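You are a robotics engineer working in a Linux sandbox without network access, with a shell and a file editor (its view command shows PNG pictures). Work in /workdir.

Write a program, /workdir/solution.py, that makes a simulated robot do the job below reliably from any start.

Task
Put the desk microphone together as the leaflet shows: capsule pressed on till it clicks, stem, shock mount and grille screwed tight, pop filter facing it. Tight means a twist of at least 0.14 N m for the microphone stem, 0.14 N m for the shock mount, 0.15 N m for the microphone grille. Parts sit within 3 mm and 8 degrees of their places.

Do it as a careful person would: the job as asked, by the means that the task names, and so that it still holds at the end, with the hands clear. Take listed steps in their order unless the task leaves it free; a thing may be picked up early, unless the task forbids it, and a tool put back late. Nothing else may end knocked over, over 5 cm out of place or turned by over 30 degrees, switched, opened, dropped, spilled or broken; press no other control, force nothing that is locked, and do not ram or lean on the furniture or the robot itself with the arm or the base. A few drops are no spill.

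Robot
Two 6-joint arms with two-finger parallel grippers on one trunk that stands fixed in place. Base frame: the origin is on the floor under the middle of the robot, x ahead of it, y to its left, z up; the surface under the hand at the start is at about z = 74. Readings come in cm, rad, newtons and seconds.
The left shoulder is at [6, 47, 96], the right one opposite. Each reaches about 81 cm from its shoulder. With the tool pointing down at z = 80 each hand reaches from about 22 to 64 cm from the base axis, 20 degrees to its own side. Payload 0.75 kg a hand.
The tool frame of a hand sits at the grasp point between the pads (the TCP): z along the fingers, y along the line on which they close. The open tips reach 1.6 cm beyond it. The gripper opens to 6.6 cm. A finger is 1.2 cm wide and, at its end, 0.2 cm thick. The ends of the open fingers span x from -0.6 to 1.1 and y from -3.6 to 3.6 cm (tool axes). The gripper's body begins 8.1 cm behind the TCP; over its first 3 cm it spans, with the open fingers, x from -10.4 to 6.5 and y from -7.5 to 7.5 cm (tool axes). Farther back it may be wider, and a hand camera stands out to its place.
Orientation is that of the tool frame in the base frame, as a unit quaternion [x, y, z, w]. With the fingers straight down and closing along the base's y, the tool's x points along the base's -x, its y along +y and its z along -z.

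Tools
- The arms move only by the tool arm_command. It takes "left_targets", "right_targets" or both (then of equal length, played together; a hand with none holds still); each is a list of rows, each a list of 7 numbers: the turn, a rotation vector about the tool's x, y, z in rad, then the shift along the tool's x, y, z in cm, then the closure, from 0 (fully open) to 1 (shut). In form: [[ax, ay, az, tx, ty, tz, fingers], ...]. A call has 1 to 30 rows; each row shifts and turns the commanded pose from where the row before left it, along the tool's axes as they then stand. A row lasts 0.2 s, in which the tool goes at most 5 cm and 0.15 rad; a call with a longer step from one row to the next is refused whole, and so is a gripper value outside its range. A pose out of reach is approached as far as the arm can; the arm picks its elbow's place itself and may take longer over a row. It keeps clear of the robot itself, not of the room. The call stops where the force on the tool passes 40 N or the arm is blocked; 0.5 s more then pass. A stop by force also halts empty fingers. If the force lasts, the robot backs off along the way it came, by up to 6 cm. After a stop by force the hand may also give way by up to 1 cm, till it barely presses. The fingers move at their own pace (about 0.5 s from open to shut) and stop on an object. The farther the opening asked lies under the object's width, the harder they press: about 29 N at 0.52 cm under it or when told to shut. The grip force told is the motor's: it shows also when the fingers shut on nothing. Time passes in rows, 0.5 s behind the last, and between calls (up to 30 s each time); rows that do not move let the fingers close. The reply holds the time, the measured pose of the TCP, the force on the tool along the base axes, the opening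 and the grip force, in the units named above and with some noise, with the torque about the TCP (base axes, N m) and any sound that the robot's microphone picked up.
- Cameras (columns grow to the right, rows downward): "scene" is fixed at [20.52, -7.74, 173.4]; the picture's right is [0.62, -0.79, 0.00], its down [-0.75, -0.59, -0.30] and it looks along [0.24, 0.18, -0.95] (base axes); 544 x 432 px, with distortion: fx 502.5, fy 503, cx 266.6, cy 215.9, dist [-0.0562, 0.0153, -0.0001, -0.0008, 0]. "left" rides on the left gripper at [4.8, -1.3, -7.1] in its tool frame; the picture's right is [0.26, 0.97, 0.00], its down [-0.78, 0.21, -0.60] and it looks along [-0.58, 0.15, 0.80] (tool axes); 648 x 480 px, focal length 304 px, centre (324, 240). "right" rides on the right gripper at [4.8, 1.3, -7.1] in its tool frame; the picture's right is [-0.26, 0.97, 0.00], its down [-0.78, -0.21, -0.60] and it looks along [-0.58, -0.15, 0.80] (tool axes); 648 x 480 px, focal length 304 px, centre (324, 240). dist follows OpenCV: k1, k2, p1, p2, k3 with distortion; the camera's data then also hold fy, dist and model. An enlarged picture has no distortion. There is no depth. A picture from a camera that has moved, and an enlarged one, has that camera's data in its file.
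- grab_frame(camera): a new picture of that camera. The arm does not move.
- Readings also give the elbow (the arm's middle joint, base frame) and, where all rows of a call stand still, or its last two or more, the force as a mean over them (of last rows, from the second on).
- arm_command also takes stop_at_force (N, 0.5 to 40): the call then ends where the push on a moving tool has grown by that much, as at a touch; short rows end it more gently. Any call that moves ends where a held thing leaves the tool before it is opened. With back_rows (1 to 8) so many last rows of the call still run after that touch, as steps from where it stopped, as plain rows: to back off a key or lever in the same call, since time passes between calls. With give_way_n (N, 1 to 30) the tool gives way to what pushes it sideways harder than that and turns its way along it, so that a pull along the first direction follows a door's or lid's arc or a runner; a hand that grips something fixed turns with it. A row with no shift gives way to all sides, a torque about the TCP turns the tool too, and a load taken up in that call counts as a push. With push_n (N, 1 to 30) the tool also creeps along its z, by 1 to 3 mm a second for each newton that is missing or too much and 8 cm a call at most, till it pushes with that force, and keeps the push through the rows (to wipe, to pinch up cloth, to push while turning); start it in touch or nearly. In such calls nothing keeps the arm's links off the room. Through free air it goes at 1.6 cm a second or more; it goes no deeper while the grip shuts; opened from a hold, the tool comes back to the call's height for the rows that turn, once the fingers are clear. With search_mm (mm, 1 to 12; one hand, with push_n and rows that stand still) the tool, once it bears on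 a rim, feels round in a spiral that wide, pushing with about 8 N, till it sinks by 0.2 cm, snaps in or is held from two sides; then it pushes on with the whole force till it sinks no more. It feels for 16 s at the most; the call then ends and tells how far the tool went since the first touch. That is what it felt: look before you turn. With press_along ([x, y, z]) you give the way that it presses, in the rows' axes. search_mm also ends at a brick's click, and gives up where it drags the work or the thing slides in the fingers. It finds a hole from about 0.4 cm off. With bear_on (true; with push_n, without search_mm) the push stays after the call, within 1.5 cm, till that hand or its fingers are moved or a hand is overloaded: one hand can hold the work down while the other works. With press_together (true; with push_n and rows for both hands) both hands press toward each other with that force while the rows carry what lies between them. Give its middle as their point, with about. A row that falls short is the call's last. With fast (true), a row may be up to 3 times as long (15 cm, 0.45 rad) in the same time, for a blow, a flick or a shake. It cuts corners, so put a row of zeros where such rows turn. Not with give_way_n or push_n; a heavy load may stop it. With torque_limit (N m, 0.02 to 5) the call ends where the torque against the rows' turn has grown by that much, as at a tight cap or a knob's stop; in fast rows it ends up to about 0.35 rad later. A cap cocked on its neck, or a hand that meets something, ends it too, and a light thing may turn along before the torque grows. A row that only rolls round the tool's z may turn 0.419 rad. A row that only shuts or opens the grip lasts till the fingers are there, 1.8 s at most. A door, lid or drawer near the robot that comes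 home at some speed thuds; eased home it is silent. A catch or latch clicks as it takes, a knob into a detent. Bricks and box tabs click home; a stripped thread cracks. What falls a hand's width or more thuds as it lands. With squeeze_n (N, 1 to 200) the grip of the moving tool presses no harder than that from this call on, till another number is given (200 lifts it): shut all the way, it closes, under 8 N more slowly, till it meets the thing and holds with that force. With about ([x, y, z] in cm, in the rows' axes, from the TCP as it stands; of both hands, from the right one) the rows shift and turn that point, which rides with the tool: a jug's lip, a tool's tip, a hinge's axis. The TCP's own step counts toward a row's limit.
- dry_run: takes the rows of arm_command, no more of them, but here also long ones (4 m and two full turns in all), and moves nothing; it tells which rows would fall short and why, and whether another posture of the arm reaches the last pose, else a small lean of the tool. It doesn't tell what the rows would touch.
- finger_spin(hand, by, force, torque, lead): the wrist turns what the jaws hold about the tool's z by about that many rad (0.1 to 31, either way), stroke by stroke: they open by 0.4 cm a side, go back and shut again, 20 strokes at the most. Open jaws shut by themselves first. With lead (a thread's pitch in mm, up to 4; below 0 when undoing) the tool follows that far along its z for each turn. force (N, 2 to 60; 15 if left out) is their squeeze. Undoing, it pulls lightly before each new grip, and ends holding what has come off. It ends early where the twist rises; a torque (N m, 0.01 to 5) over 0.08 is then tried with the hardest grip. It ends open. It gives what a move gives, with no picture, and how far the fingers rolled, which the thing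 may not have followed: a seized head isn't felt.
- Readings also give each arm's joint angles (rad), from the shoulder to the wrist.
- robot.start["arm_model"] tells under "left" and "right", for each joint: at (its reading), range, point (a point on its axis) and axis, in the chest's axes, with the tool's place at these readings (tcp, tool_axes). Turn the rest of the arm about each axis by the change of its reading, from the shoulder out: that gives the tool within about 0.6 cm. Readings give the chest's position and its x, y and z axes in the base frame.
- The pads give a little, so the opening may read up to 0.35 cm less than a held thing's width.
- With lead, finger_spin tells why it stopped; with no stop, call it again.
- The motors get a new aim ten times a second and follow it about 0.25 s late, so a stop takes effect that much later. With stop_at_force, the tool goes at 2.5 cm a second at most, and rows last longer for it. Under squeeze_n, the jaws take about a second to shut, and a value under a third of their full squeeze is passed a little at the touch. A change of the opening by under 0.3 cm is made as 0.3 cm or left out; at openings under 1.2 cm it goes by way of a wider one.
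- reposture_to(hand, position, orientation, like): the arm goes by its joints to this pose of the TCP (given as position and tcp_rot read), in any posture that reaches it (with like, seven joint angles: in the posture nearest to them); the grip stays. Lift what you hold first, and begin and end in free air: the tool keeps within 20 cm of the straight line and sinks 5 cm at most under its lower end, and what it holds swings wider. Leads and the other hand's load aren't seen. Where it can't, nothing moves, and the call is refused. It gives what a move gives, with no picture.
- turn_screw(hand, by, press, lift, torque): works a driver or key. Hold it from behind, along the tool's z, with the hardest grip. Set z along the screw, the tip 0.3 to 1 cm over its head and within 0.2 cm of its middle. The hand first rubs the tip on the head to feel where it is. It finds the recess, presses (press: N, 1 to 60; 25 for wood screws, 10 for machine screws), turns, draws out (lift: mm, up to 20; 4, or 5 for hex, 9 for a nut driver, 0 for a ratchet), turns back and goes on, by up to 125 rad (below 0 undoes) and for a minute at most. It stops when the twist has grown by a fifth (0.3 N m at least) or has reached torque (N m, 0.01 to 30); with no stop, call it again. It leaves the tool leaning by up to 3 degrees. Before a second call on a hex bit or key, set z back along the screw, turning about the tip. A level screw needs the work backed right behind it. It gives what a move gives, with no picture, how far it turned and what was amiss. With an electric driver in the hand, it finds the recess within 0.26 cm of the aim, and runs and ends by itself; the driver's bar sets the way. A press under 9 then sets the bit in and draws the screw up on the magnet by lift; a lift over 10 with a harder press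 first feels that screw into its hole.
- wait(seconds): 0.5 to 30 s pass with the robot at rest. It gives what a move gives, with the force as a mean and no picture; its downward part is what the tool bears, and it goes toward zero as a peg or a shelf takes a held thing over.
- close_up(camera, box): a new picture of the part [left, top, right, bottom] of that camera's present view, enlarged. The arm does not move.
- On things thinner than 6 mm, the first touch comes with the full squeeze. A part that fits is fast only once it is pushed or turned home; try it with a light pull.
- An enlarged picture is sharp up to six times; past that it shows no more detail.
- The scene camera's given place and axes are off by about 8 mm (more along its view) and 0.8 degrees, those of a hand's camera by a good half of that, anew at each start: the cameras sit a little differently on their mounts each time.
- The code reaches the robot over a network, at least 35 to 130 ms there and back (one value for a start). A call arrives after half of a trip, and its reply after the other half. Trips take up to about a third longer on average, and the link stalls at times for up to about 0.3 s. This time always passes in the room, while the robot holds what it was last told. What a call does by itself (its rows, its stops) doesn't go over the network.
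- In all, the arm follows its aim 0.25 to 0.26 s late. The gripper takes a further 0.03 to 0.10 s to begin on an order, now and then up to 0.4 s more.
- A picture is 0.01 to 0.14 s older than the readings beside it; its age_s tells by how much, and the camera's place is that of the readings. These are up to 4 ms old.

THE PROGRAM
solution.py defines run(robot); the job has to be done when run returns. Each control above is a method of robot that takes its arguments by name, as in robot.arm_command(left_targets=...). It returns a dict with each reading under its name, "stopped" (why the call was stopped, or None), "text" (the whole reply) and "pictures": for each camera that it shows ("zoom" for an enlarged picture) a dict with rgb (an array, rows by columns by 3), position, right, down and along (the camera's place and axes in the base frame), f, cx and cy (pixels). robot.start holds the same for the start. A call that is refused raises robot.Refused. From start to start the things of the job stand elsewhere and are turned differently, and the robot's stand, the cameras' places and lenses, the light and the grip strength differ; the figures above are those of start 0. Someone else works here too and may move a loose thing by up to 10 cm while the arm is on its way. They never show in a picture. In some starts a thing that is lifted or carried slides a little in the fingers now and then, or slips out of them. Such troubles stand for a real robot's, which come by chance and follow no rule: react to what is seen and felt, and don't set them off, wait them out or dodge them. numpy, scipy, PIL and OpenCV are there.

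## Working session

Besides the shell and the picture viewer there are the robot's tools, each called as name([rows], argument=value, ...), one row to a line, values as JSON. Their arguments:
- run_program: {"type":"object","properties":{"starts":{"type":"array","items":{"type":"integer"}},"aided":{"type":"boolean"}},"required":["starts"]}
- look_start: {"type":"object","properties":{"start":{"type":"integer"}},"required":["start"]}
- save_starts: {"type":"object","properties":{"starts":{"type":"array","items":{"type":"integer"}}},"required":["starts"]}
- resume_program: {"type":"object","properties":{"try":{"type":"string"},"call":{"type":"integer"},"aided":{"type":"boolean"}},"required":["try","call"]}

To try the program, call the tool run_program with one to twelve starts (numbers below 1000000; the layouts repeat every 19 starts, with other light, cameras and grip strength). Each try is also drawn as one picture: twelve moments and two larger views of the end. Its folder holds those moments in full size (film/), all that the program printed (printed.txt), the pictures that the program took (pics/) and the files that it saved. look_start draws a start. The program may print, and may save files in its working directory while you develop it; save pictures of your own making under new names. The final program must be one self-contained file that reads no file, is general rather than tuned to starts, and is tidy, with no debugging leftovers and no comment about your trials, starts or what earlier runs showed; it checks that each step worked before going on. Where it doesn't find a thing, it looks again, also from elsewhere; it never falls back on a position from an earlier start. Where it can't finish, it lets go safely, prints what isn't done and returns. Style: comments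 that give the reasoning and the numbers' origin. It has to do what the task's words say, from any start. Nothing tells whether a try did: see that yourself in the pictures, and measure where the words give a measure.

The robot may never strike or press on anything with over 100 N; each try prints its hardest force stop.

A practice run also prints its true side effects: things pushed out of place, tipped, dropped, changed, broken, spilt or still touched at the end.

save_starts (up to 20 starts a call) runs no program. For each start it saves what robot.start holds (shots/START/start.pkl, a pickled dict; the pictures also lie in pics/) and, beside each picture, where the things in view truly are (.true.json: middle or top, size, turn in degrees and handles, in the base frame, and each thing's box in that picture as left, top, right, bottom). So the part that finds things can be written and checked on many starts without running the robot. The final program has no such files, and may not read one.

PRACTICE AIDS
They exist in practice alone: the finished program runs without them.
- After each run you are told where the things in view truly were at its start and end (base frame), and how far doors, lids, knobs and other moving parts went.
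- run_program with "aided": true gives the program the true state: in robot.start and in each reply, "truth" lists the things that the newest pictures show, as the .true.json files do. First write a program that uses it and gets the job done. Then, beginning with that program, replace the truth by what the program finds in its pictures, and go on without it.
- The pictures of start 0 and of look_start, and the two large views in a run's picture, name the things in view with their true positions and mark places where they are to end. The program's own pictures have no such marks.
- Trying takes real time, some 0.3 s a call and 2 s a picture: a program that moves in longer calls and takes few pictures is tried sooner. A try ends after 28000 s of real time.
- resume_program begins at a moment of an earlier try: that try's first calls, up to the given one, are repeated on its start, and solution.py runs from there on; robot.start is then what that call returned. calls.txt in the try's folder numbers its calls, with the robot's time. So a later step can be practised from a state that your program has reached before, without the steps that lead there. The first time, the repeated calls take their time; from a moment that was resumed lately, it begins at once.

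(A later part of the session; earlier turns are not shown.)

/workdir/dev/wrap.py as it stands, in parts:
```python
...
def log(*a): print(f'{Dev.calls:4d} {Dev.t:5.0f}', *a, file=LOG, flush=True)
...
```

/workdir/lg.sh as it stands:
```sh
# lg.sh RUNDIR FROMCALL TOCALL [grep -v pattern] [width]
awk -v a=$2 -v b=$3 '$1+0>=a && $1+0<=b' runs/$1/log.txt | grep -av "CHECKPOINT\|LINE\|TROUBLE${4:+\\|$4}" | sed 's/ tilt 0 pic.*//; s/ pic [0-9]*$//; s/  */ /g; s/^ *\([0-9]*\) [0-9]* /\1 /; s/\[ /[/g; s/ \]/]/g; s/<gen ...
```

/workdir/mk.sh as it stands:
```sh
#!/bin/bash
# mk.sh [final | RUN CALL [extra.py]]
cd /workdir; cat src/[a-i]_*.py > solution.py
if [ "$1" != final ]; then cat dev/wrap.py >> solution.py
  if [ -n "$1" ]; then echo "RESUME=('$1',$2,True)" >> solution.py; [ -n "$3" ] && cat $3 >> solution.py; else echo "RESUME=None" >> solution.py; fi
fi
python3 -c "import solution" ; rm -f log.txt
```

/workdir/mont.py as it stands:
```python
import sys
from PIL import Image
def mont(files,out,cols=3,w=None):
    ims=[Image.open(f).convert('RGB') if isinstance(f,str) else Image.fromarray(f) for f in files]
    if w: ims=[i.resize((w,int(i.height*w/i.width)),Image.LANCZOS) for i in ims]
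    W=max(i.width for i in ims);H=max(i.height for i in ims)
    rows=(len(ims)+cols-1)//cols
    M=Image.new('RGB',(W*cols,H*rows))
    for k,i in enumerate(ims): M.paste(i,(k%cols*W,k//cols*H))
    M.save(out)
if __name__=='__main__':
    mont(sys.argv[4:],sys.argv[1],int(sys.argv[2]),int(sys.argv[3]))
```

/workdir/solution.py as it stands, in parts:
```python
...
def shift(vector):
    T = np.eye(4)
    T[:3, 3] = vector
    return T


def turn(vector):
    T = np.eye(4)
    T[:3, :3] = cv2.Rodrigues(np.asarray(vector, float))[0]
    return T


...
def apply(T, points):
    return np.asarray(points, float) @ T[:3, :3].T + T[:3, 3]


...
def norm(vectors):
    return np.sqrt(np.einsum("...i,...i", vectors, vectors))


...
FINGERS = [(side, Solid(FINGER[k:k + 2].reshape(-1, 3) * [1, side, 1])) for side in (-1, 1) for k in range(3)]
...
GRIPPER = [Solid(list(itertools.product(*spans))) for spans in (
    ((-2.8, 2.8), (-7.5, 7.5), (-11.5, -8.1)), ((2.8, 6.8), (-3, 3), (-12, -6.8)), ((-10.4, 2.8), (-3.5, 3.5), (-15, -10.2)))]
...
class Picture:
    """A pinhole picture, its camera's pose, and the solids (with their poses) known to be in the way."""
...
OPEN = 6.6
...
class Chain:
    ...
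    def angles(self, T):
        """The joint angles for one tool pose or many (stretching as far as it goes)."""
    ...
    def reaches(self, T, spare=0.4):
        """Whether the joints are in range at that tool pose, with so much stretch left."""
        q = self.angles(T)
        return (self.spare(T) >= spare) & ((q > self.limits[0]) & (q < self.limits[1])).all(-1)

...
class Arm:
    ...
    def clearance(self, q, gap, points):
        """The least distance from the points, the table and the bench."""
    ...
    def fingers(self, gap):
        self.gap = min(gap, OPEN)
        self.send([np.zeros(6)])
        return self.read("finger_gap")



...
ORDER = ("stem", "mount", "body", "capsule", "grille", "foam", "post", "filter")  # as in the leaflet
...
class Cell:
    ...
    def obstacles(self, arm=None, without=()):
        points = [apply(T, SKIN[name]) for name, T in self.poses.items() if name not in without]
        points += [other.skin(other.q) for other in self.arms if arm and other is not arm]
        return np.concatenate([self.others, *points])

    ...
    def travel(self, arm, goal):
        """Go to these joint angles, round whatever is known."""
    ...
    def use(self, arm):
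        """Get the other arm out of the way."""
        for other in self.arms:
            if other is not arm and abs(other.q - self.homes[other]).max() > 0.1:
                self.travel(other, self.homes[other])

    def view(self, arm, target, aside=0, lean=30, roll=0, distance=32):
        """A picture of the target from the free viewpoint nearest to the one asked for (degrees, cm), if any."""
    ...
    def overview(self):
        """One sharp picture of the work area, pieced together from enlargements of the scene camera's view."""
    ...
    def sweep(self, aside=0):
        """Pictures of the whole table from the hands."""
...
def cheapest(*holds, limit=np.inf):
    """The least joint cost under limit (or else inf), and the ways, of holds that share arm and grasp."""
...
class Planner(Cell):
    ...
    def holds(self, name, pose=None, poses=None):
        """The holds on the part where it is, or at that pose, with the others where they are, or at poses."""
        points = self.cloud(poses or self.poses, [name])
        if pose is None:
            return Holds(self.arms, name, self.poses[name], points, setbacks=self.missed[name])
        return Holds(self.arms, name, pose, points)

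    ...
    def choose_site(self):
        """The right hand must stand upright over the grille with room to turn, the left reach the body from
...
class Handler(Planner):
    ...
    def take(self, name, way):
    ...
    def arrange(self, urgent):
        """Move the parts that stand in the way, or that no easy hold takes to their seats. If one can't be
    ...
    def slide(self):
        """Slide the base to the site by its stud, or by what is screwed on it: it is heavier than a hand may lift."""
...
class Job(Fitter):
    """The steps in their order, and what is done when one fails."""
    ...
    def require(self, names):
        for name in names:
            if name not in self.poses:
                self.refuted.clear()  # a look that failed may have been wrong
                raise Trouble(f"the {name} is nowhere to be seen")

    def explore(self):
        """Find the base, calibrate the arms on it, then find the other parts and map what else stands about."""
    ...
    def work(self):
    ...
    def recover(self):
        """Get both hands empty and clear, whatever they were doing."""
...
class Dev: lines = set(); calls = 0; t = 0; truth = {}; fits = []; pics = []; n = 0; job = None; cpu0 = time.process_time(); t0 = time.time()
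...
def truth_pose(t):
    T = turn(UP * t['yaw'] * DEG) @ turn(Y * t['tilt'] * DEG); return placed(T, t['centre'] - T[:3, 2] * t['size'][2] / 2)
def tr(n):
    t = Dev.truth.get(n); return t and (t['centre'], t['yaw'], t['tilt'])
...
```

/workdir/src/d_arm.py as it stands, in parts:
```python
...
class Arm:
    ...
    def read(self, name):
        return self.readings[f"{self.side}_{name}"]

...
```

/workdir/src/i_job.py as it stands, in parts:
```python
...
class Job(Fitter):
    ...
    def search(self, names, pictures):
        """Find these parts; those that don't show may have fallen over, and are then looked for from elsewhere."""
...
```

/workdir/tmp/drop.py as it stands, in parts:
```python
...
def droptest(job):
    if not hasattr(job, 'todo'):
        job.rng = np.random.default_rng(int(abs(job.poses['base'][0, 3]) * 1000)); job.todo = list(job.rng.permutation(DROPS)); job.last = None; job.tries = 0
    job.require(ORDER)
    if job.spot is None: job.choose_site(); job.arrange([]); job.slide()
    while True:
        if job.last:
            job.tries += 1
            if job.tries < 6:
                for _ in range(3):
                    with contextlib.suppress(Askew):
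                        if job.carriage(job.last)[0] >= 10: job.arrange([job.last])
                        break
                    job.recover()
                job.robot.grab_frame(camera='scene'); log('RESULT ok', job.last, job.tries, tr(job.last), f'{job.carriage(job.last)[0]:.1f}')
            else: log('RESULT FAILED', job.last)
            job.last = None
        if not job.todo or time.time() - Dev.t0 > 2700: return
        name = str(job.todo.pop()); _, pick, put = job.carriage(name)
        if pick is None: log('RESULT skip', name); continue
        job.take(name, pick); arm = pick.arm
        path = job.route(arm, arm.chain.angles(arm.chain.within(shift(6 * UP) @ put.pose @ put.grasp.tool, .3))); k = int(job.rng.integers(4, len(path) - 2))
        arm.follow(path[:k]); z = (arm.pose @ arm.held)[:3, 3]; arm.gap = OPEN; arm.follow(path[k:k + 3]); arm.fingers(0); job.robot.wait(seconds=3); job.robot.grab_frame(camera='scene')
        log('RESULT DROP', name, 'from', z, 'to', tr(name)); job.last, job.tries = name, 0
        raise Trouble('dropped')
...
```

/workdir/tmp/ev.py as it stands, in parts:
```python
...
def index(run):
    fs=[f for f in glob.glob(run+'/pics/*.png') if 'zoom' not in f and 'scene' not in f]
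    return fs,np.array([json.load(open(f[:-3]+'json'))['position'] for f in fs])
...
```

```bash
cd /workdir; sh lg.sh 067_start27 630 760; cd runs/067_start27/fits; ls 06[4-9]*.jpg 07[0-2]*.jpg | tr '\n' ' '
```

```text
631 sight built q0.90 l9 d [-0. 0.1 0.3] [0.03 -0.06 -0.16] err [0.59 -0.29 -0.16]
631 insp body q0.87 l51 d [-0.2 0. 0.] [-0.05 0.07 -0.03] err [0.56 -0.16 -0.14]
631 inspL body q0.89 l52 d [-0.1 0.2 -0.] [-0.08 0.08 -0.04] err [0.54 -0.15 -0.15]
632 GRIP capsule l lean10 c2.0 at[48.6 20.2 74.] q[-0.6 0.7 1.5 0. 0.7 -0.]
638 find capsule q0.61 l18 d [0. 0.1 -0.] [-0.11 0.16 0.07] err [0.49 -0.05 0.09]
642 find capsule q0.73 l18 d [0. -0.1 0.] [-0.07 0.04 -0.] err [0.41 -0.01 0.09]
649 gap 1.95
654 meas capsule q0.81 l13 d [0. 0. -0.] [0.07 -0.03 -0.02] err [0.45 -0.08 0.]
654 measL capsule q0.81 l13 d [0. 0. 0.] [0.07 -0.03 -0.03] err [0.45 -0.08 -0.]
654 measLS capsule q0.72 l13 d [-0.8 -1.4 -0.] [0.11 -0.04 1.74] err [0.47 -0.08 -0.04]
654 INSERT capsule l lean10 c1.9 at[31.3 -4.7 89.8] q[-1.1 0.7 0.9 -0. 1.3 0.]
655 outlook 0.0 0.0
658 meas capsule q0.88 l12 d [0.1 0. 0.] [0.02 0.01 0.] err [0.51 0.03 -0.09]
658 measL capsule q0.87 l12 d [0.2 0.1 0.] [0.02 0.01 -0.] err [0.51 0.03 -0.09]
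658 measLS capsule q0.83 l12 d [0.5 0.3 0.] [0.04 -0.02 1.73] err [0.53 -0. -0.16]
658 sight built q0.80 l112 d [-0.1 -0.2 -0.8] [0.05 0.22 0.01] err [0.63 -0.07 0.01]
658 insp body q0.88 l51 d [0.3 0.1 -0.] [-0.03 0.04 -0.01] err [0.58 0.05 0.05]
658 inspL body q0.89 l51 d [0.5 0.1 0.] [-0.02 0.06 -0.01] err [0.58 0.05 0.05]
658 outlook 0.0 0.0
660 meas capsule q0.89 l12 d [0.1 0. -0.] [-0. -0. -0.01] err [0.45 -0. -0.11]
660 measL capsule q0.87 l12 d [0.3 0.1 -0.] [-0. 0. -0.01] err [0.45 -0. -0.12]
660 measLS capsule q0.77 l12 d [0.5 0.2 -0.] [0.02 -0.03 1.73] err [0.47 -0.03 -0.17]
660 sight built q0.82 l116 d [-0.2 -0.2 -0.1] [-0.03 -0.05 -0.02] err [0.59 -0.11 -0.02]
660 insp body q0.90 l47 d [0.1 0. 0.] [-0.01 0.03 -0.02] err [0.56 0.02 0.01]
660 inspL body q0.91 l49 d [0.3 0.1 0.] [-0.01 0.05 -0.05] err [0.56 0.02 -0.02]
666 tap [0.45 0.21] at [0.49 0.2 0.49] F [3.2, -4.7, 0.7]
670 tap [0. 0.] at [0.05 -0.08 0.11] F [0.9, -0.4, 1.8]
674 lowered -0.1 of 0.7 F [-1.0, 0.8, 9.8]
674 let go left capsule [30.9 -4.2 90.64] F [-1.0, 0.8, 9.8]
676 HEARD thud
680 sight built q0.83 l107 d [-0.1 -0.1 -0.1] [0. -0.06 -0.01] err [0.59 -0.17 -0.01]
680 insp capsule q0.24 l18 d [-0. -0. -0.] [0.01 0.04 -0.04] err [-10.13 13.39 16.03] tilt 90
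680 inspL capsule q0.42 l16 d [4.1 -10.7 -0.1] [-0.65 0.07 -0.6] err [-10.95 13.35 15.46] tilt 90
680 !! trouble: the capsule is not on its seat
680 let go left None None F [-0.2, -0.4, -1.1]
714 sight built q0.72 l91 d [0.1 -0.4 0.1] [-0.02 -0.1 -0.02] err [0.56 -0.27 -0.02]
714 insp body q0.87 l52 d [0. -0.1 -0.] [0. -0. -0.04] err [0.39 -0.22 -0.02]
714 inspL body q0.89 l50 d [0.1 -0.4 -0.] [0.12 0.07 -0.14] err [0.48 -0.15 -0.12]
716 sight built q0.83 l50 d [0.1 -0.4 -0.1] [-0.01 0.02 0.06] err [0.53 -0.26 0.06]
716 insp capsule q0.17 l16 d [0. 0. -0.] [0.01 -0.03 -0.02] err [-10.27 13.16 16.1] tilt 90
716 inspL capsule q0.47 l12 d [2.2 -6.5 -0.2] [-0.72 0.14 -1.1] err [-11.09 13.31 15.02] tilt 90
716 !! trouble: the capsule is not on its seat
720 sight built q0.78 l61 d [-0.2 -0.2 -0.2] [0.02 0.04 0.08] err [0.55 -0.21 0.08]
720 insp capsule q0.18 l16 d [0.1 0. 0.] [0.01 -0.02 0.06] err [-10.2 13.29 16.22] tilt 90
720 inspL capsule q0.54 l14 d [-10.4 -2. 0.] [0.36 0.67 -0.84] err [-9.88 14.15 15.3] tilt 90
720 !! trouble: the capsule is not on its seat
724 sight built q0.75 l65 d [0.2 0.1 0.4] [-0.01 -0.09 0.] err [0.54 -0.31 0.]
724 insp capsule q0.32 l16 d [-0. -0. 0.] [0.01 0.01 0.03] err [-10.13 13.12 16.11] tilt 90
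724 inspL capsule q0.50 l13 d [7.3 -8. -0.1] [-0.5 -0.4 -1.11] err [-10.76 12.58 14.96] tilt 90
724 !! trouble: the capsule is not on its seat
755 poses base[32. -4.]:[0.54 -0.31 0.] grille[61. 21.]:[0.67 -0.19 0.05] foam[38. 10.]:[0.61 -0.05 0.08] board[54. -15.]:[0.54 -0.29 0.05] post[55. -10.]:[0.47 -0.33 0.13] filter[54. -18.]:[0.48 -0.2
755 !! trouble: the capsule is nowhere to be seen
755 let go right None None F [-3.4, -2.1, -0.7]
0642_find_capsule.jpg 0654_measLS_capsule.jpg 0654_measL_capsule.jpg 0654_meas_capsule.jpg 0658_inspL_body.jpg 0658_insp_body.jpg 0658_measLS_capsule.jpg 0658_measL_capsule.jpg 0658_meas_capsule.jpg 0658_sight_built.jpg 0660_inspL_body.jpg 0660_insp_body.jpg 0660_measLS_capsule.jpg 0660_measL_capsule.jpg 0660_meas_capsule.jpg 0660_sight_built.jpg 0680_inspL_capsule.jpg 0680_insp_capsule.jpg 0680_sight_built.jpg 0714_inspL_body.jpg 0714_insp_body.jpg 0714_sight_built.jpg 0716_inspL_capsule.jpg 0716_insp_capsule.jpg 0716_sight_built.jpg 0720_inspL_capsule.jpg 0720_insp_capsule.jpg 0720_sight_built.jpg 0724_inspL_capsule.jpg 0724_insp_capsule.jpg 0724_sight_built.jpg 
```

```bash
cd /workdir; cat > tmp/taps.py <<'E'
import glob,re,sys
for name in ('stem','mount','capsule','grille'):
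    print('==',name)
    for f in sorted(glob.glob('runs/06[0-9]_*/log.txt')):
        L=open(f,errors='ignore').read().split('\n'); cur=None
        for l in L:
            if 'INSERT' in l:
                cur=[] if f'INSERT {name} ' in l else None; side=l.split()[4] if cur is not None else ''
            elif cur is not None and ' tap ' in l:
                m=re.search(r'at \[(.*?)\] F \[(.*?)\]',l); cur.append(f"{float(m[1].split()[2]):.2f}({float(m[2].split(',')[2]):.0f})")
            elif cur is not None and 'lowered' in l: cur.append('L'+l.split()[3])
            elif cur is not None and 'let go' in l:
                print(f.split('/')[1][:11],side,' '.join(cur[:9]), '…' if len(cur)>9 else ''); cur=None
E
python3 tmp/taps.py | awk '/== capsule/,/== grille/' | cut -c1-120;  python3 tmp/taps.py | awk '/== grille/,0' | cut -c1-120 | tail -22
```

```text
== capsule
064_start11 r -0.11(13) -0.44(1) L-0.24 
064_start12 l -0.05(3) -0.06(9) -0.02(5) -0.05(8) -0.60(3) L-0.0 
064_start13 r 0.06(10) 0.05(12) -0.30(1) L-0.19 
064_start15 r -0.04(7) -0.04(4) -0.56(1) L0.01 
064_start16 r -0.07(7) -0.40(0) L-0.27 
065_start13 r -0.04(11) -0.34(1) L-0.24 
065_start14 r -0.07(5) -0.62(2) L0.01 
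065_start15 r -0.00(10) -0.47(1) L-0.08 
065_start17 r 0.12(8) -0.24(1) L-0.14 
065_start18 r 0.03(9) 0.03(8) 0.03(9) 0.03(8) -0.43(1) L-0.08 
065_start3 r -0.06(10) -0.43(0) L-0.17 
067_start20 r -0.06(7) -0.37(1) L-0.17 
067_start21 l 0.06(8) -0.48(3) L-0.04 
067_start23 r 0.01(6) -0.40(1) L-0.13 
067_start24 l -0.02(5) -0.51(0) L-0.03 
067_start27 l 0.49(1) 0.11(2) L-0.1 
067_start28 l -0.10(9) -0.42(1) L-0.25 
== grille
== grille
064_start11 r -0.12(13) 0.15(12) 0.14(12) 0.14(12) 0.14(7) 0.14(9) 0.12(9) 0.15(10) 0.12(12) …
064_start12 r 0.01(9) -0.30(9) L-0.01 
064_start13 r -0.03(6) -0.32(4) L0.0 
064_start15 r -0.06(16) -0.03(7) -0.05(10) -0.03(3) -0.39(9) L-0.04 
064_start16 r -0.35(6) -0.05(9) -0.05(9) -0.06(6) -0.04(1) -0.04(8) -0.03(7) -0.05(7) -0.04(9) …
065_start13 r 1.84(11) 2.16(-2) L-0.32 
065_start13 r -0.03(7) -0.34(12) L-0.05 
065_start14 l -0.05(9) -0.32(12) L-0.0 
065_start15 r 0.02(13) -0.29(12) L-0.03 
065_start17 r 0.03(12) 0.17(1) -0.24(9) L-0.02 
065_start18 r -0.22(6) -0.53(3) L0.02 
065_start3 r 0.04(11) -0.25(8) L-0.02 
067_start20 r -0.11(5) -0.36(7) L-0.0 
067_start20 r -0.09(12) -0.38(8) L-0.02 
067_start21 r 0.01(6) -0.34(2) L-0.01 
067_start23 r -0.01(7) -0.34(6) L-0.02 
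067_start24 r -0.05(5) -0.35(6) L0.0 
067_start28 r 0.04(9) -0.28(0) L0.0 
```

```bash
cd /workdir; python3 tmp/taps.py | awk '/== stem/,/== capsule/' | cut -c1-100; sh lg.sh 067_start27 1030 2100 "insp\|sight\|not on its seat\|let go\|poses" 150 | head -50; ls runs/067_start27/pics | sed -n 75,110p | tr '\n' ' '
```

```text
== stem
064_start11 r -0.06(14) -0.39(0) L-0.16 
064_start12 r -0.12(14) -0.58(4) L-0.01 
064_start13 r -0.01(2) -0.04(2) -0.01(6) -0.03(8) -0.01(6) -0.35(0) L-0.01 
064_start14 r -0.01(13) -0.45(1) L0.0 
064_start15 r -0.19(12) -0.65(1) L-0.03 
064_start16 r -0.09(3) -0.47(1) L-0.1 
065_start13 r 0.03(13) 0.01(11) -0.42(3) L-0.01 
065_start14 r -0.05(9) -0.47(1) L-0.01 
065_start15 r -0.22(8) -0.68(4) L-0.03 
065_start17 r -0.13(8) 0.50(-1) -0.47(8) L-0.01 
065_start18 l -0.53(5) -1.02(11) L-0.02 
065_start3 r -0.13(9) -0.58(6) L-0.02 
067_start20 r -0.26(6) -0.58(0) L-0.15 
067_start21 r 0.17(3) 0.19(1) 0.19(7) 0.42(11) 0.39(10) -0.04(9) L-0.01 
067_start23 r 0.03(5) -0.33(1) L-0.13 
067_start24 l 0.12(6) -0.25(4) L-0.09 
067_start27 l -0.00(9) -0.46(4) L0.0 
067_start28 r -0.11(8) -0.47(0) L-0.03 
== mount
064_start11 r -0.06(8) -0.02(8) -0.03(7) -0.01(10) -0.52(1) L-0.04 
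064_start12 l -0.05(3) -0.35(1) L-0.02 
064_start13 r -0.03(11) -0.01(7) -0.01(8) -0.05(10) -0.02(9) -0.04(9) -0.02(9) -0.02(6) -0.02(6) …
064_start14 l 0.00(5) -0.23(1) L-0.23 
064_start15 l -0.08(6) -0.48(-0) L-0.02 
064_start16 r -0.03(7) -0.49(3) L-0.04 
065_start13 r 0.02(11) -0.45(2) L-0.02 
065_start14 r 0.02(7) -0.37(1) L-0.01 
065_start15 l -0.11(6) 0.00(-1) -0.41(1) L-0.15 
065_start17 l -0.03(6) -0.01(4) -0.02(8) -0.02(0) 0.24(-3) L-0.39 
065_start17 r -0.03(7) -0.49(8) L0.0 
065_start18 r 0.02(8) -0.08(4) 0.01(6) -0.29(0) L-0.19 
065_start3 r -0.02(8) -0.49(1) L-0.03 
067_start20 l -0.31(4) -0.32(6) -0.30(5) -0.32(5) -0.30(5) -0.33(7) -0.33(2) -0.34(4) -0.33(8) …
067_start21 l 0.02(4) -0.35(0) L-0.07 
067_start23 l -0.03(1) -0.03(4) -0.08(7) -0.08(5) -0.11(7) -0.11(1) -0.10(4) -0.09(4) -0.15(7) …
067_start23 l 0.05(10) -0.43(8) L-0.04 
067_start24 r -0.04(13) -0.48(5) L-0.01 
067_start27 l 0.04(10) -0.44(-0) L0.0 
067_start28 l 0.03(8) 0.04(6) 0.05(3) 0.05(7) 0.07(3) 0.03(4) -0.36(2) L-0.09 
== capsule
1037 !! trouble: the fingers have missed the capsule
1115 stance capsule 180 [0.52 0.17 0.02] ([40.9, -17.3, 75.0], 104.0, 90)
1116 GRIP capsule r lean50 c6.8 at[41.4 -17.1 75.9] q[0.4 0.8 1.7 1.1 1. -2.4]
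1119 find capsule q0.54 l10 d [0. -0. -0.] [0.22 -0.64 -0.14] err [0.74 -0.47 -0.12] tilt 90
1123 find capsule q0.57 l12 d [-0. -0.1 -0.] [0.03 -0.02 0.11] err [0.78 -0.5 -0.01] tilt 90
1130 gap 1.72
1135 meas capsule q0.64 l6 d [-0.2 -0.1 0.] [-0. 0. 0.2] err [0.7 -0.52 0.06] tilt 91
1135 measL capsule q0.83 l6 d [-2.7 -1. 0.] [-0.02 0.07 0.16] err [0.69 -0.49 0.02] tilt 91
1135 measLS capsule q0.82 l5 d [-7.6 -2.8 0.] [-0.08 0.3 1.83] err [0.66 -0.34 -0.1] tilt 91
1135 PUT r lean-40 c6.9 at[46.5 -31.2 75.1] q[0.7 0.7 1.7 -0.8 1. -0.8]
1137 meas capsule q0.52 l6 d [-0.2 -0.1 -0.] [0.07 -0.05 -0.11] err [0.52 -0.26 0.19] tilt 93
1137 measL capsule q0.73 l6 d [-6. -3.4 -0.2] [-0.04 0.05 0.25] err [0.4 -0.15 0.66] tilt 93
1137 measLS capsule q0.81 l6 d [-6.2 -3.6 -0.2] [0.08 -0.12 0.2] err [0.52 -0.33 -1.18] tilt 93
1149 find capsule q0.59 l10 d [0. 0. -0.8] [0.1 0.1 0.04] err [0.58 -0.19 0.16] tilt 90
1150 GRIP capsule r lean-40 c6.6 at[46.6 -31.1 75.2] q[0.1 0.8 1.5 0.7 1.2 0.8]
1154 find capsule q0.63 l13 d [0. 0. 0.3] [0.1 -0.12 -0.03] err [0.68 -0.31 0.14] tilt 90
1158 find capsule q0.63 l14 d [0.1 0. 0.4] [-0.04 0.02 0.04] err [0.65 -0.29 0.17] tilt 90
1165 gap 1.71
1170 meas capsule q0.44 l10 d [0.1 0.1 -0.] [-0.19 0.34 -0.13] err [0.46 -0.09 -0.08] tilt 89
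1170 measL capsule q0.69 l8 d [8. 4.6 0.] [-0.03 0.24 0.42] err [0.61 -0.19 0.33] tilt 89
1170 measLS capsule q0.70 l8 d [8.4 4.9 0.] [-0.31 0.48 0.26] err [0.34 0.06 -1.63] tilt 89
1170 PUT r lean50 c6.1 at[50. -32. 74.] q[0.1 1.1 1.1 0.7 1.6 -2.4]
1172 meas capsule q0.81 l9 d [0. 0. -0.] [0.09 0.03 0.35] err [0.56 -0.34 0.39] tilt 93
1172 measL capsule q0.83 l6 d [-6.3 -5.2 0.] [0.13 -0.07 0.23] err [0.53 -0.34 0.26] tilt 93
1172 measLS capsule q0.78 l7 d [-6.3 -5.3 0.] [0.15 -0.08 2.02] err [0.54 -0.35 0.25] tilt 93
1183 find capsule q0.48 l17 d [-0. 0.1 0.] [-0.07 0.03 -0.03] err [0.53 -0.27 -0.13] tilt 90
1184 GRIP capsule r lean-0 c1.8 at[49.9 -32. 74.] q[0.3 0.7 1.6 0. 0.9 -0.]
1187 find capsule q0.35 l18 d [0. -0. 0.] [-0.24 -0.05 0.02] err [0.29 -0.32 -0.12] tilt 90
1187 !! trouble: the capsule is not where it was expected
1226 !! trouble: the capsule sits askew
1227 GRIP capsule r lean-6 c3.0 at[31. -3.2 89.2] q[1.1 0.7 1.1 -0. 1.5 -0.6]
1233 find capsule q0.38 l16 d [0. 0. 0.] [0.49 -0.79 -0.05] err [-17.86 27.77 15.01] tilt 90
1233 !! trouble: the capsule is not where it was expected
1308 !! trouble: the capsule is nowhere to be seen
1382 !! trouble: the capsule is nowhere to be seen
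1425 !! trouble: the capsule sits askew
1426 GRIP capsule r lean10 c3.2 at[30.3 -4.6 89.1] q[1.1 0.4 1.5 -0.1 1. -0.2]
1429 find capsule q0.36 l15 d [-0. 0. -0.] [-0.59 0.38 -0.04] err [-19.86 27.37 14.95] tilt 90
1429 !! trouble: the capsule is not where it was expected
1469 !! trouble: the capsule sits askew
1470 GRIP capsule r lean2 c2.6 at[31. -3.3 89.1] q[1.1 0.6 1.2 -0. 1.3 0.1]
1476 find capsule q0.41 l15 d [-0. -0. 0.] [-0.73 -0.16 -0.04] err [-19.04 28.35 14.94] tilt 90
1476 !! trouble: the capsule is not where it was expected
1551 !! trouble: the capsule is nowhere to be seen
1628 stance capsule 90 [0.6 0.43 0.12] ([49.4, -31.7, 75.0], 130.0, 90)
1629 GRIP capsule r lean-0 c2.9 at[49.1 -31.3 75.1] q[0.3 0.7 1.5 0. 0.9 0.3]
1632 find capsule q0.40 l11 d [0. -0. 0.1] [-0.4 -0.44 0.01] err [0.2 -0.01 0.13] tilt 90
1632 !! trouble: the capsule is not where it was expected
1671 !! trouble: the capsule sits askew
1672 GRIP capsule r lean-2 c2.9 at[31.1 -3.3 89.1] q[1.1 0.7 1.1 -0. 1.5 0.8]
084_zoom.json 084_zoom.png 085_zoom.json 085_zoom.png 086_zoom.json 086_zoom.png 087_zoom.json 087_zoom.png 090_left.json 090_left.png 092_left.json 092_left.png 094_left.json 094_left.png 099_right.json 099_right.png 1001_left.json 1001_left.png 1006_right.json 1006_right.png 1009_left.json 1009_left.png 1011_left.json 1011_left.png 1013_left.json 1013_left.png 1017_right.json 1017_right.png 1019_right.json 1019_right.png 1021_right.json 1021_right.png 1024_left.json 1024_left.png 1026_left.json 1026_left.png 
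```

```bash
cd /workdir/runs/067_start27/fits; python3 /workdir/mont.py /workdir/tmp/o.png 5 300 0642_find_capsule.jpg 1119_find_capsule.jpg 1123_find_capsule.jpg 1135_meas_capsule.jpg 1149_find_capsule.jpg 1154_find_capsule.jpg 1158_find_capsule.jpg 1170_meas_capsule.jpg 1183_find_capsule.jpg 1187_find_capsule.jpg 1632_find_capsule.jpg 1233_find_capsule.jpg 0720_inspL_capsule.jpg 0680_inspL_capsule.jpg 0660_meas_capsule.jpg; cat /workdir/tmp/show.py
```

```text
import sys; sys.path.insert(0,'/workdir/tmp')
from lib import *
out=[]
for k,p in enumerate(sys.argv[1:]):
    d=loadfit(glob.glob('/workdir/runs/'+p.replace(':','/fits/')+'*.pkl')[0]); pic=d['pic']; im=(255*(d['rgb']/255)**.7).astype('u1').copy()
    n=d['name']
    if n in SHAPES:
        for u in pic.project(apply(d['fit'],SKIN[n])): cv2.circle(im,tuple(u.astype(int).tolist()),1,(255,0,0),-1)
    m=pic.mask(pic.blockers); cs,_=cv2.findContours(m,cv2.RETR_LIST,cv2.CHAIN_APPROX_NONE); cv2.drawContours(im,cs,-1,(0,255,0),1)
    cv2.putText(im,p,(3,14),0,.5,(255,255,0),1,cv2.LINE_AA)
    cv2.imwrite(f'/workdir/tmp/s{k}.png',im[...,::-1]); out.append(f'/workdir/tmp/s{k}.png')
os.system(f'python3 /workdir/mont.py /workdir/tmp/o.png {min(3,len(out))} 480 '+' '.join(out))
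```

View /workdir/tmp/o.png

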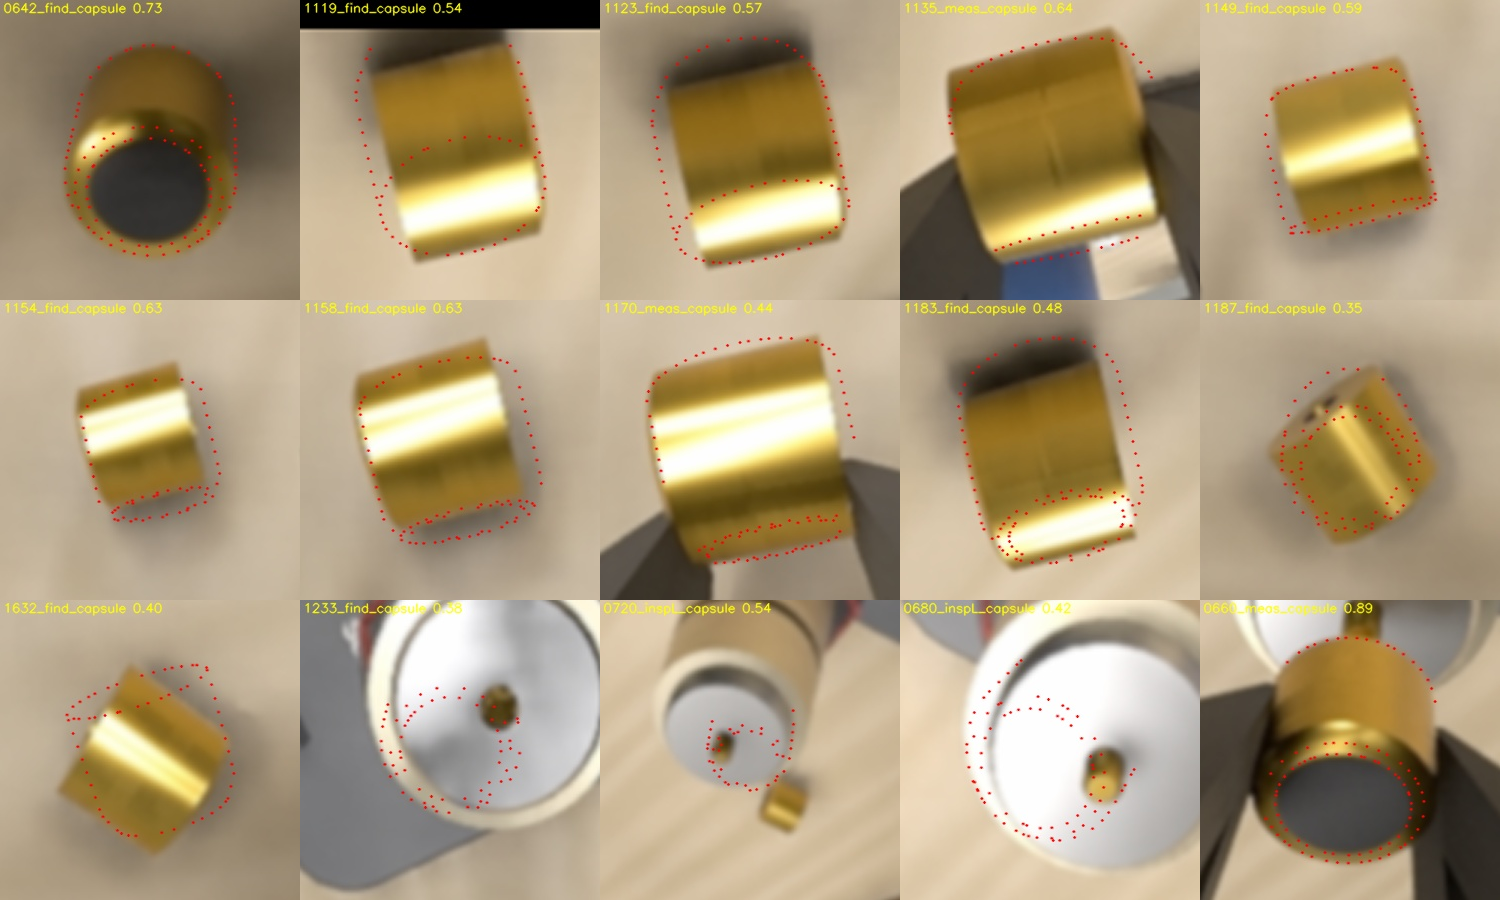

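```bash
cd /workdir; cp -r src tmp/src_067; cat > tmp/collect.py <<'E'
_pi = Picture.__init__
def _pinit(s, data, pose, blockers=()): _pi(s, data, pose, blockers); s.data = {k: data[k] for k in ('rgb', 'f', 'cx', 'cy')}
Picture.__init__ = _pinit
def pack(p):
    F = [x for _, x in FINGERS] + GRIPPER
    return dict(p.data, rgb=cv2.imencode('.png', p.data['rgb'])[1], pose=p.pose, blockers=[(F.index(s), T) for s, T in p.blockers])
def collect(job):
    rng = np.random.default_rng(int(abs(job.poses['base'][0, 3]) * 1000))
    job.require(ORDER)
    pickle.dump(dict(scene=pack(job.at_first[0]), poses=dict(job.poses)), open('first.pkl', 'wb'))
    job.at_first[0].data = None
    job.choose_site(); job.arrange([]); job.slide()
    for k, name in enumerate(rng.permutation(ORDER).tolist()):
        try:
            _, pick = cheapest(job.holds(name))
            if pick is None: log('RESULT skip', name); continue
            job.take(name, pick); arm = pick.arm
            for _ in range(40):
                u = rng.random()
                spot = (apply(job.poses['base'], np.r_[rng.uniform(-6, 6), rng.uniform(-7, 7), 0]) if u < .4 else
                        apply(job.poses['board'], np.r_[rng.uniform(-8, 8), rng.uniform(-4, 4), 0]) if u < .6 else np.r_[rng.uniform(34, 56), rng.uniform(-25, 20), 74])
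                T = turn(np.r_[rng.normal(0, .25, 2), 0]) @ arm.pose; spot[2] = 74 + rng.uniform(4, 11)
                T = shift(spot - (T @ arm.held)[:3, 3]) @ T
                if arm.chain.reaches(T, 2) and arm.clearance(arm.chain.angles(T), OPEN, job.obstacles(arm)) > 2: break
            job.travel(arm, arm.chain.angles(T)); z = (arm.pose @ arm.held)[:3, 3]
            arm.fingers(OPEN); arm.load = None; job.robot.wait(seconds=3)
        except Trouble:
            job.recover(); z = None
        job.use(None); job.robot.grab_frame(camera='scene'); truth = dict(Dev.truth)
        job.poses.pop(name, None); known = dict(job.poses)
        log('RESULT DROP', name, 'from', z, 'to', tr(name))
        scene = job.overview(); job.robot.grab_frame(camera='scene'); truth = dict(Dev.truth)
        if name in truth: job.poses[name] = truth_pose(truth[name])
        pics = job.sweep(); close = []
        if name in truth:
            place = np.array(truth[name]['centre'])
            arm = min(job.arms, key=lambda arm: abs(norm((place - arm.chain.shoulder)[:2]) - 55)); job.use(arm)
            for aside, lean in ((-25, 50), (0, 15), (25, 50)): close += job.view(arm, place, aside, lean, distance=26)
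        pickle.dump(dict(name=name, truth=truth, known=known, scene=pack(scene), sweep=[pack(p) for p in pics], close=[pack(p) for p in close]), open(f'drop{k}.pkl', 'wb'))
        if name not in truth: break
Job.work = collect
def persist(self):
    self.explore(); self.work()
Job.persist = persist
E
./mk.sh; cat tmp/collect.py >> solution.py; python3 -c "import solution"; rm -f log.txt
```

```text
(no output)
```

run_program(starts=[32,33,34,35,36,37], aided=true)

```text
start 32: the program ran to its end; ended at 924 s after 600 calls; force stops 0; side effects: none; picture: runs/068_start32/film.png
truly, at the start (base frame, cm): microphone base middle [59.6, 8.0, 75.6], turned -156.0 degrees; microphone body middle [45.6, 23.5, 78.6], turned -24.0 degrees; foam windshield middle [44.1, -12.1, 76.8], turned 78.0 degrees; pop filter post middle [60.5, -12.6, 81.0], turned -84.0 degrees; pop filter middle [61.4, -21.1, 80.2], turned -84.0 degrees; microphone stem middle [57.4, 20.8, 75.2], turned -91.0 degrees; shock mount middle [30.5, 4.9, 76.2], turned 18.0 degrees; microphone capsule middle [41.4, 3.4, 74.9], turned 114.0 degrees; microphone grille middle [39.3, 10.9, 76.2], turned -112.0 degrees; red sign letter middle [42.5, 31.0, 77.6], turned -98.0 degrees; pink sign letter middle [43.0, 40.5, 77.6], turned -75.0 degrees; green sign letter middle [63.5, 35.0, 77.6], turned 105.0 degrees; peg board middle [61.0, -17.6, 75.2], turned -84.0 degrees; purple sign letter middle [42.5, 50.0, 77.6], turned -102.0 degrees; sign rail middle [53.0, 50.0, 75.5], turned -90.0 degrees; grey sign letter middle [63.0, 45.0, 77.6], turned -85.0 degrees
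truly, at the end (base frame, cm): microphone base middle [41.9, -10.6, 75.6], turned 156.0 degrees; microphone body middle [30.8, -2.1, 76.1], turned 30.0 degrees; foam windshield middle [54.0, -21.7, 76.7], turned 76.0 degrees; pop filter post middle [68.8, -10.8, 74.9], turned -83.0 degrees; pop filter middle [52.8, -7.6, 75.4], turned -88.0 degrees; shock mount middle [30.4, 5.1, 76.2], turned 23.0 degrees; microphone capsule middle [27.6, -5.3, 74.9], turned 102.0 degrees; microphone grille middle [25.2, 20.2, 76.1], turned -105.0 degrees; red sign letter middle [42.5, 31.0, 77.6], turned -98.0 degrees; pink sign letter middle [43.0, 40.5, 77.6], turned -75.0 degrees; purple sign letter middle [42.5, 50.0, 77.6], turned -102.0 degrees; orange sign letter middle [43.0, 59.5, 77.6], turned 80.0 degrees; blue sign letter middle [42.5, 69.0, 77.6], turned -80.0 degrees; sign rail middle [53.0, 50.0, 75.5], turned -90.0 degrees; grey sign letter middle [63.0, 45.0, 77.6], turned -85.0 degrees

start 33: the program ran to its end; ended at 245 s after 122 calls; force stops 0; side effects: none; picture: runs/068_start33/film.png
truly, at the start (base frame, cm): microphone base middle [58.5, 5.2, 75.6], turned 93.0 degrees; microphone body middle [34.2, 19.5, 78.6], turned 167.0 degrees; foam windshield middle [30.6, 3.4, 76.8], turned -75.0 degrees; pop filter post middle [52.2, -14.6, 81.0], turned -85.0 degrees; pop filter middle [53.0, -23.0, 80.2], turned -85.0 degrees; microphone stem middle [52.9, -5.2, 75.2], turned -24.0 degrees; shock mount middle [42.3, 0.8, 76.2], turned -94.0 degrees; microphone capsule middle [61.2, -4.8, 74.9], turned -174.0 degrees; microphone grille middle [58.4, 23.9, 76.2], turned -113.0 degrees; red sign letter middle [42.5, 31.0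, 77.6], turned -98.0 degrees; peg board middle [52.7, -19.6, 75.2], turned -85.0 degrees; pink sign letter middle [43.0, 40.5, 77.6], turned -75.0 degrees; green sign letter middle [63.5, 35.0, 77.6], turned 105.0 degrees; purple sign letter middle [42.5, 50.0, 77.6], turned -102.0 degrees; sign rail middle [53.0, 50.0, 75.5], turned -90.0 degrees; grey sign letter middle [63.0, 45.0, 77.6], turned -85.0 degrees
truly, at the end (base frame, cm): microphone base middle [58.5, 5.2, 75.6], turned 93.0 degrees; microphone body middle [34.2, 19.5, 78.6], turned 167.0 degrees; foam windshield middle [30.7, 3.5, 76.8], turned -81.0 degrees; pop filter post middle [52.2, -14.6, 81.0], turned -85.0 degrees; pop filter middle [53.0, -23.0, 80.2], turned -85.0 degrees; microphone stem middle [52.9, -5.2, 75.2], turned -24.0 degrees; shock mount middle [42.3, 0.8, 76.2], turned -94.0 degrees; microphone capsule middle [61.2, -4.8, 74.9], turned -174.0 degrees; microphone grille middle [58.4, 23.9, 76.2], turned -113.0 degrees; red sign letter middle [42.5, 31.0, 77.6], turned -98.0 degrees; peg board middle [52.7, -19.6, 75.2], turned -85.0 degrees; wooden grip middle [48.0, -61.0, 77.7], turned -90.0 degrees; pink sign letter middle [43.0, 40.5, 77.6], turned -75.0 degrees

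start 34: the program ran to its end; ended at 1050 s after 616 calls; force stops 0; side effects: none; picture: runs/068_start34/film.png
truly, at the start (base frame, cm): microphone base middle [53.8, -2.4, 75.6], turned 59.0 degrees; microphone body middle [56.9, 13.2, 78.6], turned 46.0 degrees; foam windshield middle [44.7, -23.3, 76.8], turned -134.0 degrees; pop filter post middle [59.8, -18.4, 81.0], turned -90.0 degrees; pop filter middle [59.8, -26.9, 80.2], turned -90.0 degrees; microphone stem middle [36.8, 0.6, 75.2], turned 140.0 degrees; shock mount middle [43.4, 15.4, 76.2], turned 105.0 degrees; microphone capsule middle [40.1, 7.6, 74.9], turned -5.0 degrees; microphone grille middle [40.3, -9.4, 76.2], turned 116.0 degrees; peg board middle [59.8, -23.4, 75.2], turned -90.0 degrees; red sign letter middle [42.5, 26.0, 77.6], turned -98.0 degrees; wooden grip middle [48.0, -66.0, 77.7], turned -90.0 degrees; microphone leaflet middle [77.7, -13.1, 87.3], turned -82.0 degrees; pink sign letter middle [43.0, 35.5, 77.6], turned -75.0 degrees
truly, at the end (base frame, cm): microphone base middle [45.1, -9.7, 75.6], turned 97.0 degrees; microphone body middle [39.7, -6.4, 79.9], turned 45.0 degrees; foam windshield middle [21.1, -16.0, 76.7], turned -168.0 degrees; pop filter post middle [39.3, -9.8, 76.1], turned 127.0 degrees; pop filter middle [63.6, -34.7, 75.0], turned 99.0 degrees; microphone stem middle [39.5, 9.7, 75.1], turned -84.0 degrees; shock mount middle [38.2, 22.5, 76.4], turned -114.0 degrees; microphone capsule middle [45.8, 4.4, 74.9], turned -25.0 degrees; microphone grille middle [57.4, -9.7, 76.1], turned -159.0 degrees; peg board middle [59.8, -23.3, 75.2], turned -89.0 degrees; wooden grip middle [48.0, -66.0, 77.7], turned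 -90.0 degrees; purple sign letter middle [42.5, 45.0, 77.6], turned -102.0 degrees; orange sign letter middle [43.0, 54.5, 77.6], turned 80.0 degrees; pink sign letter middle [43.0, 35.5, 77.6], turned -75.0 degrees; blue sign letter middle [42.5, 64.0, 77.6], turned -80.0 degrees; microphone leaflet middle [77.7, -13.1, 87.3], turned -82.0 degrees

start 35: the program ran to its end; ended at 1064 s after 619 calls; force stops 0; side effects: none; picture: runs/068_start35/film.png
truly, at the start (base frame, cm): microphone base middle [56.7, -6.1, 75.6], turned -89.0 degrees; microphone body middle [53.8, 4.4, 78.6], turned 175.0 degrees; foam windshield middle [42.1, -14.7, 76.8], turned 96.0 degrees; pop filter post middle [55.3, -24.3, 81.0], turned -84.0 degrees; pop filter middle [56.2, -32.7, 80.2], turned -84.0 degrees; microphone stem middle [61.6, 11.4, 75.2], turned 9.0 degrees; shock mount middle [30.6, 4.3, 76.2], turned -175.0 degrees; microphone capsule middle [63.7, -15.1, 74.9], turned 162.0 degrees; microphone grille middle [45.1, -31.8, 76.2], turned 22.0 degrees; peg board middle [55.8, -29.2, 75.2], turned -84.0 degrees; red sign letter middle [42.5, 21.0, 77.6], turned -98.0 degrees; pink sign letter middle [43.0, 30.5, 77.6], turned -75.0 degrees
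truly, at the end (base frame, cm): microphone base middle [41.5, -14.2, 75.6], turned -90.0 degrees; microphone body middle [52.2, 9.7, 78.6], turned 174.0 degrees; foam windshield middle [27.7, -4.7, 76.7], turned -2.0 degrees; pop filter post middle [44.3, -0.8, 74.9], turned 149.0 degrees; pop filter middle [27.7, -14.8, 74.7], turned -58.0 degrees; microphone stem middle [41.6, 8.1, 75.1], turned -123.0 degrees; shock mount middle [38.7, 5.0, 76.2], turned -173.0 degrees; microphone capsule middle [30.7, -7.6, 75.0], turned 57.0 degrees; microphone grille middle [53.5, 2.3, 76.1], turned 144.0 degrees; red sign letter middle [42.5, 21.0, 77.6], turned -98.0 degrees; wooden grip middle [48.0, -71.0, 77.7], turned -90.0 degrees; peg board middle [55.8, -29.2, 75.2], turned -84.0 degrees; pink sign letter middle [43.0, 30.5, 77.6], turned -75.0 degrees

start 36: the program ran to its end; ended at 984 s after 635 calls; force stops 0; side effects: none; picture: runs/068_start36/film.png
truly, at the start (base frame, cm): microphone base middle [49.2, 0.1, 75.6], turned 84.0 degrees; microphone body middle [61.3, 12.8, 78.6], turned 47.0 degrees; foam windshield middle [36.4, -21.1, 76.8], turned 99.0 degrees; pop filter post middle [58.5, -12.7, 81.0], turned -89.0 degrees; pop filter middle [58.6, -21.2, 80.2], turned -89.0 degrees; microphone stem middle [35.5, 4.4, 75.2], turned -38.0 degrees; shock mount middle [46.8, 13.0, 76.2], turned 70.0 degrees; microphone capsule middle [31.3, -5.2, 74.9], turned 13.0 degrees; microphone grille middle [41.3, -12.7, 76.2], turned -53.0 degrees; red sign letter middle [42.5, 31.0, 77.6], turned -98.0 degrees; peg board middle [58.5, -17.7, 75.2], turned -89.0 degrees; pink sign letter middle [43.0, 40.5, 77.6], turned -75.0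 degrees; wooden grip middle [48.0, -61.0, 77.7], turned -90.0 degrees; green sign letter middle [63.5, 35.0, 77.6], turned 105.0 degrees
truly, at the end (base frame, cm): microphone base middle [43.4, -8.8, 75.6], turned 121.0 degrees; microphone body middle [66.3, 15.9, 76.1], turned 36.0 degrees; foam windshield middle [34.7, 8.3, 76.8], turned 19.0 degrees; pop filter post middle [50.0, -20.9, 74.9], turned -132.0 degrees; pop filter middle [35.2, -18.6, 74.7], turned -86.0 degrees; microphone stem middle [41.3, 3.6, 75.1], turned 140.0 degrees; shock mount middle [34.4, 2.6, 76.2], turned -146.0 degrees; microphone capsule middle [60.3, -27.0, 75.0], turned 18.0 degrees; microphone grille middle [67.4, 0.3, 76.1], turned 162.0 degrees; peg board middle [58.5, -17.6, 75.2], turned -90.0 degrees; wooden grip middle [48.0, -61.0, 77.7], turned -90.0 degrees; pink sign letter middle [43.0, 40.5, 77.6], turned -75.0 degrees; purple sign letter middle [42.5, 50.0, 77.6], turned -102.0 degrees; orange sign letter middle [43.0, 59.5, 77.6], turned 80.0 degrees; red sign letter middle [42.5, 31.0, 77.6], turned -98.0 degrees; blue sign letter middle [42.5, 69.0, 77.6], turned -80.0 degrees

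start 37: the program ran to its end; ended at 1112 s after 688 calls; force stops 0; side effects: none; picture: runs/068_start37/film.png
truly, at the start (base frame, cm): microphone base middle [50.5, -6.5, 75.6], turned -94.0 degrees; microphone body middle [51.1, 5.8, 78.6], turned 170.0 degrees; foam windshield middle [47.0, -22.6, 76.8], turned 16.0 degrees; pop filter post middle [58.9, -22.3, 81.0], turned -103.0 degrees; pop filter middle [57.0, -30.6, 80.2], turned -103.0 degrees; microphone stem middle [61.7, 8.2, 75.2], turned -108.0 degrees; shock mount middle [31.4, -11.3, 76.2], turned -106.0 degrees; microphone capsule middle [48.7, -31.5, 74.9], turned 95.0 degrees; microphone grille middle [33.1, 7.5, 76.2], turned -48.0 degrees; red sign letter middle [42.5, 21.0, 77.6], turned -98.0 degrees; peg board middle [57.8, -27.2, 75.2], turned -103.0 degrees; pink sign letter middle [43.0, 30.5, 77.6], turned -75.0 degrees; microphone leaflet middle [74.2, -20.3, 87.3], turned -90.0 degrees; green sign letter middle [63.5, 25.0, 77.6], turned 105.0 degrees
truly, at the end (base frame, cm): microphone base middle [38.9, -9.8, 75.6], turned -111.0 degrees; microphone body middle [54.1, 9.0, 76.1], turned -39.0 degrees; foam windshield middle [45.4, -39.3, 76.7], turned 57.0 degrees; pop filter post middle [30.4, -8.5, 75.6], turned -3.0 degrees; pop filter middle [24.4, 2.7, 74.7], turned -42.0 degrees; microphone stem middle [41.6, 3.1, 75.1], turned -129.0 degrees; shock mount middle [40.2, -10.2, 77.5], turned -118.0 degrees; microphone capsule middle [34.2, -16.6, 75.0], turned 11.0 degrees; microphone grille middle [32.7, 7.6, 76.2], turned -44.0 degrees; peg board middle [57.7, -27.2, 75.2], turned -103.0 degrees; orange sign letter middle [43.0,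 49.5, 77.6], turned 80.0 degrees; purple sign letter middle [42.5, 40.0, 77.6], turned -102.0 degrees; blue sign letter middle [42.5, 59.0, 77.6], turned -80.0 degrees; pink sign letter middle [43.0, 30.5, 77.6], turned -75.0 degrees; microphone leaflet middle [74.2, -20.3, 87.3], turned -90.0 degrees; sign rail middle [53.0, 40.0, 75.5], turned -90.0 degrees
```

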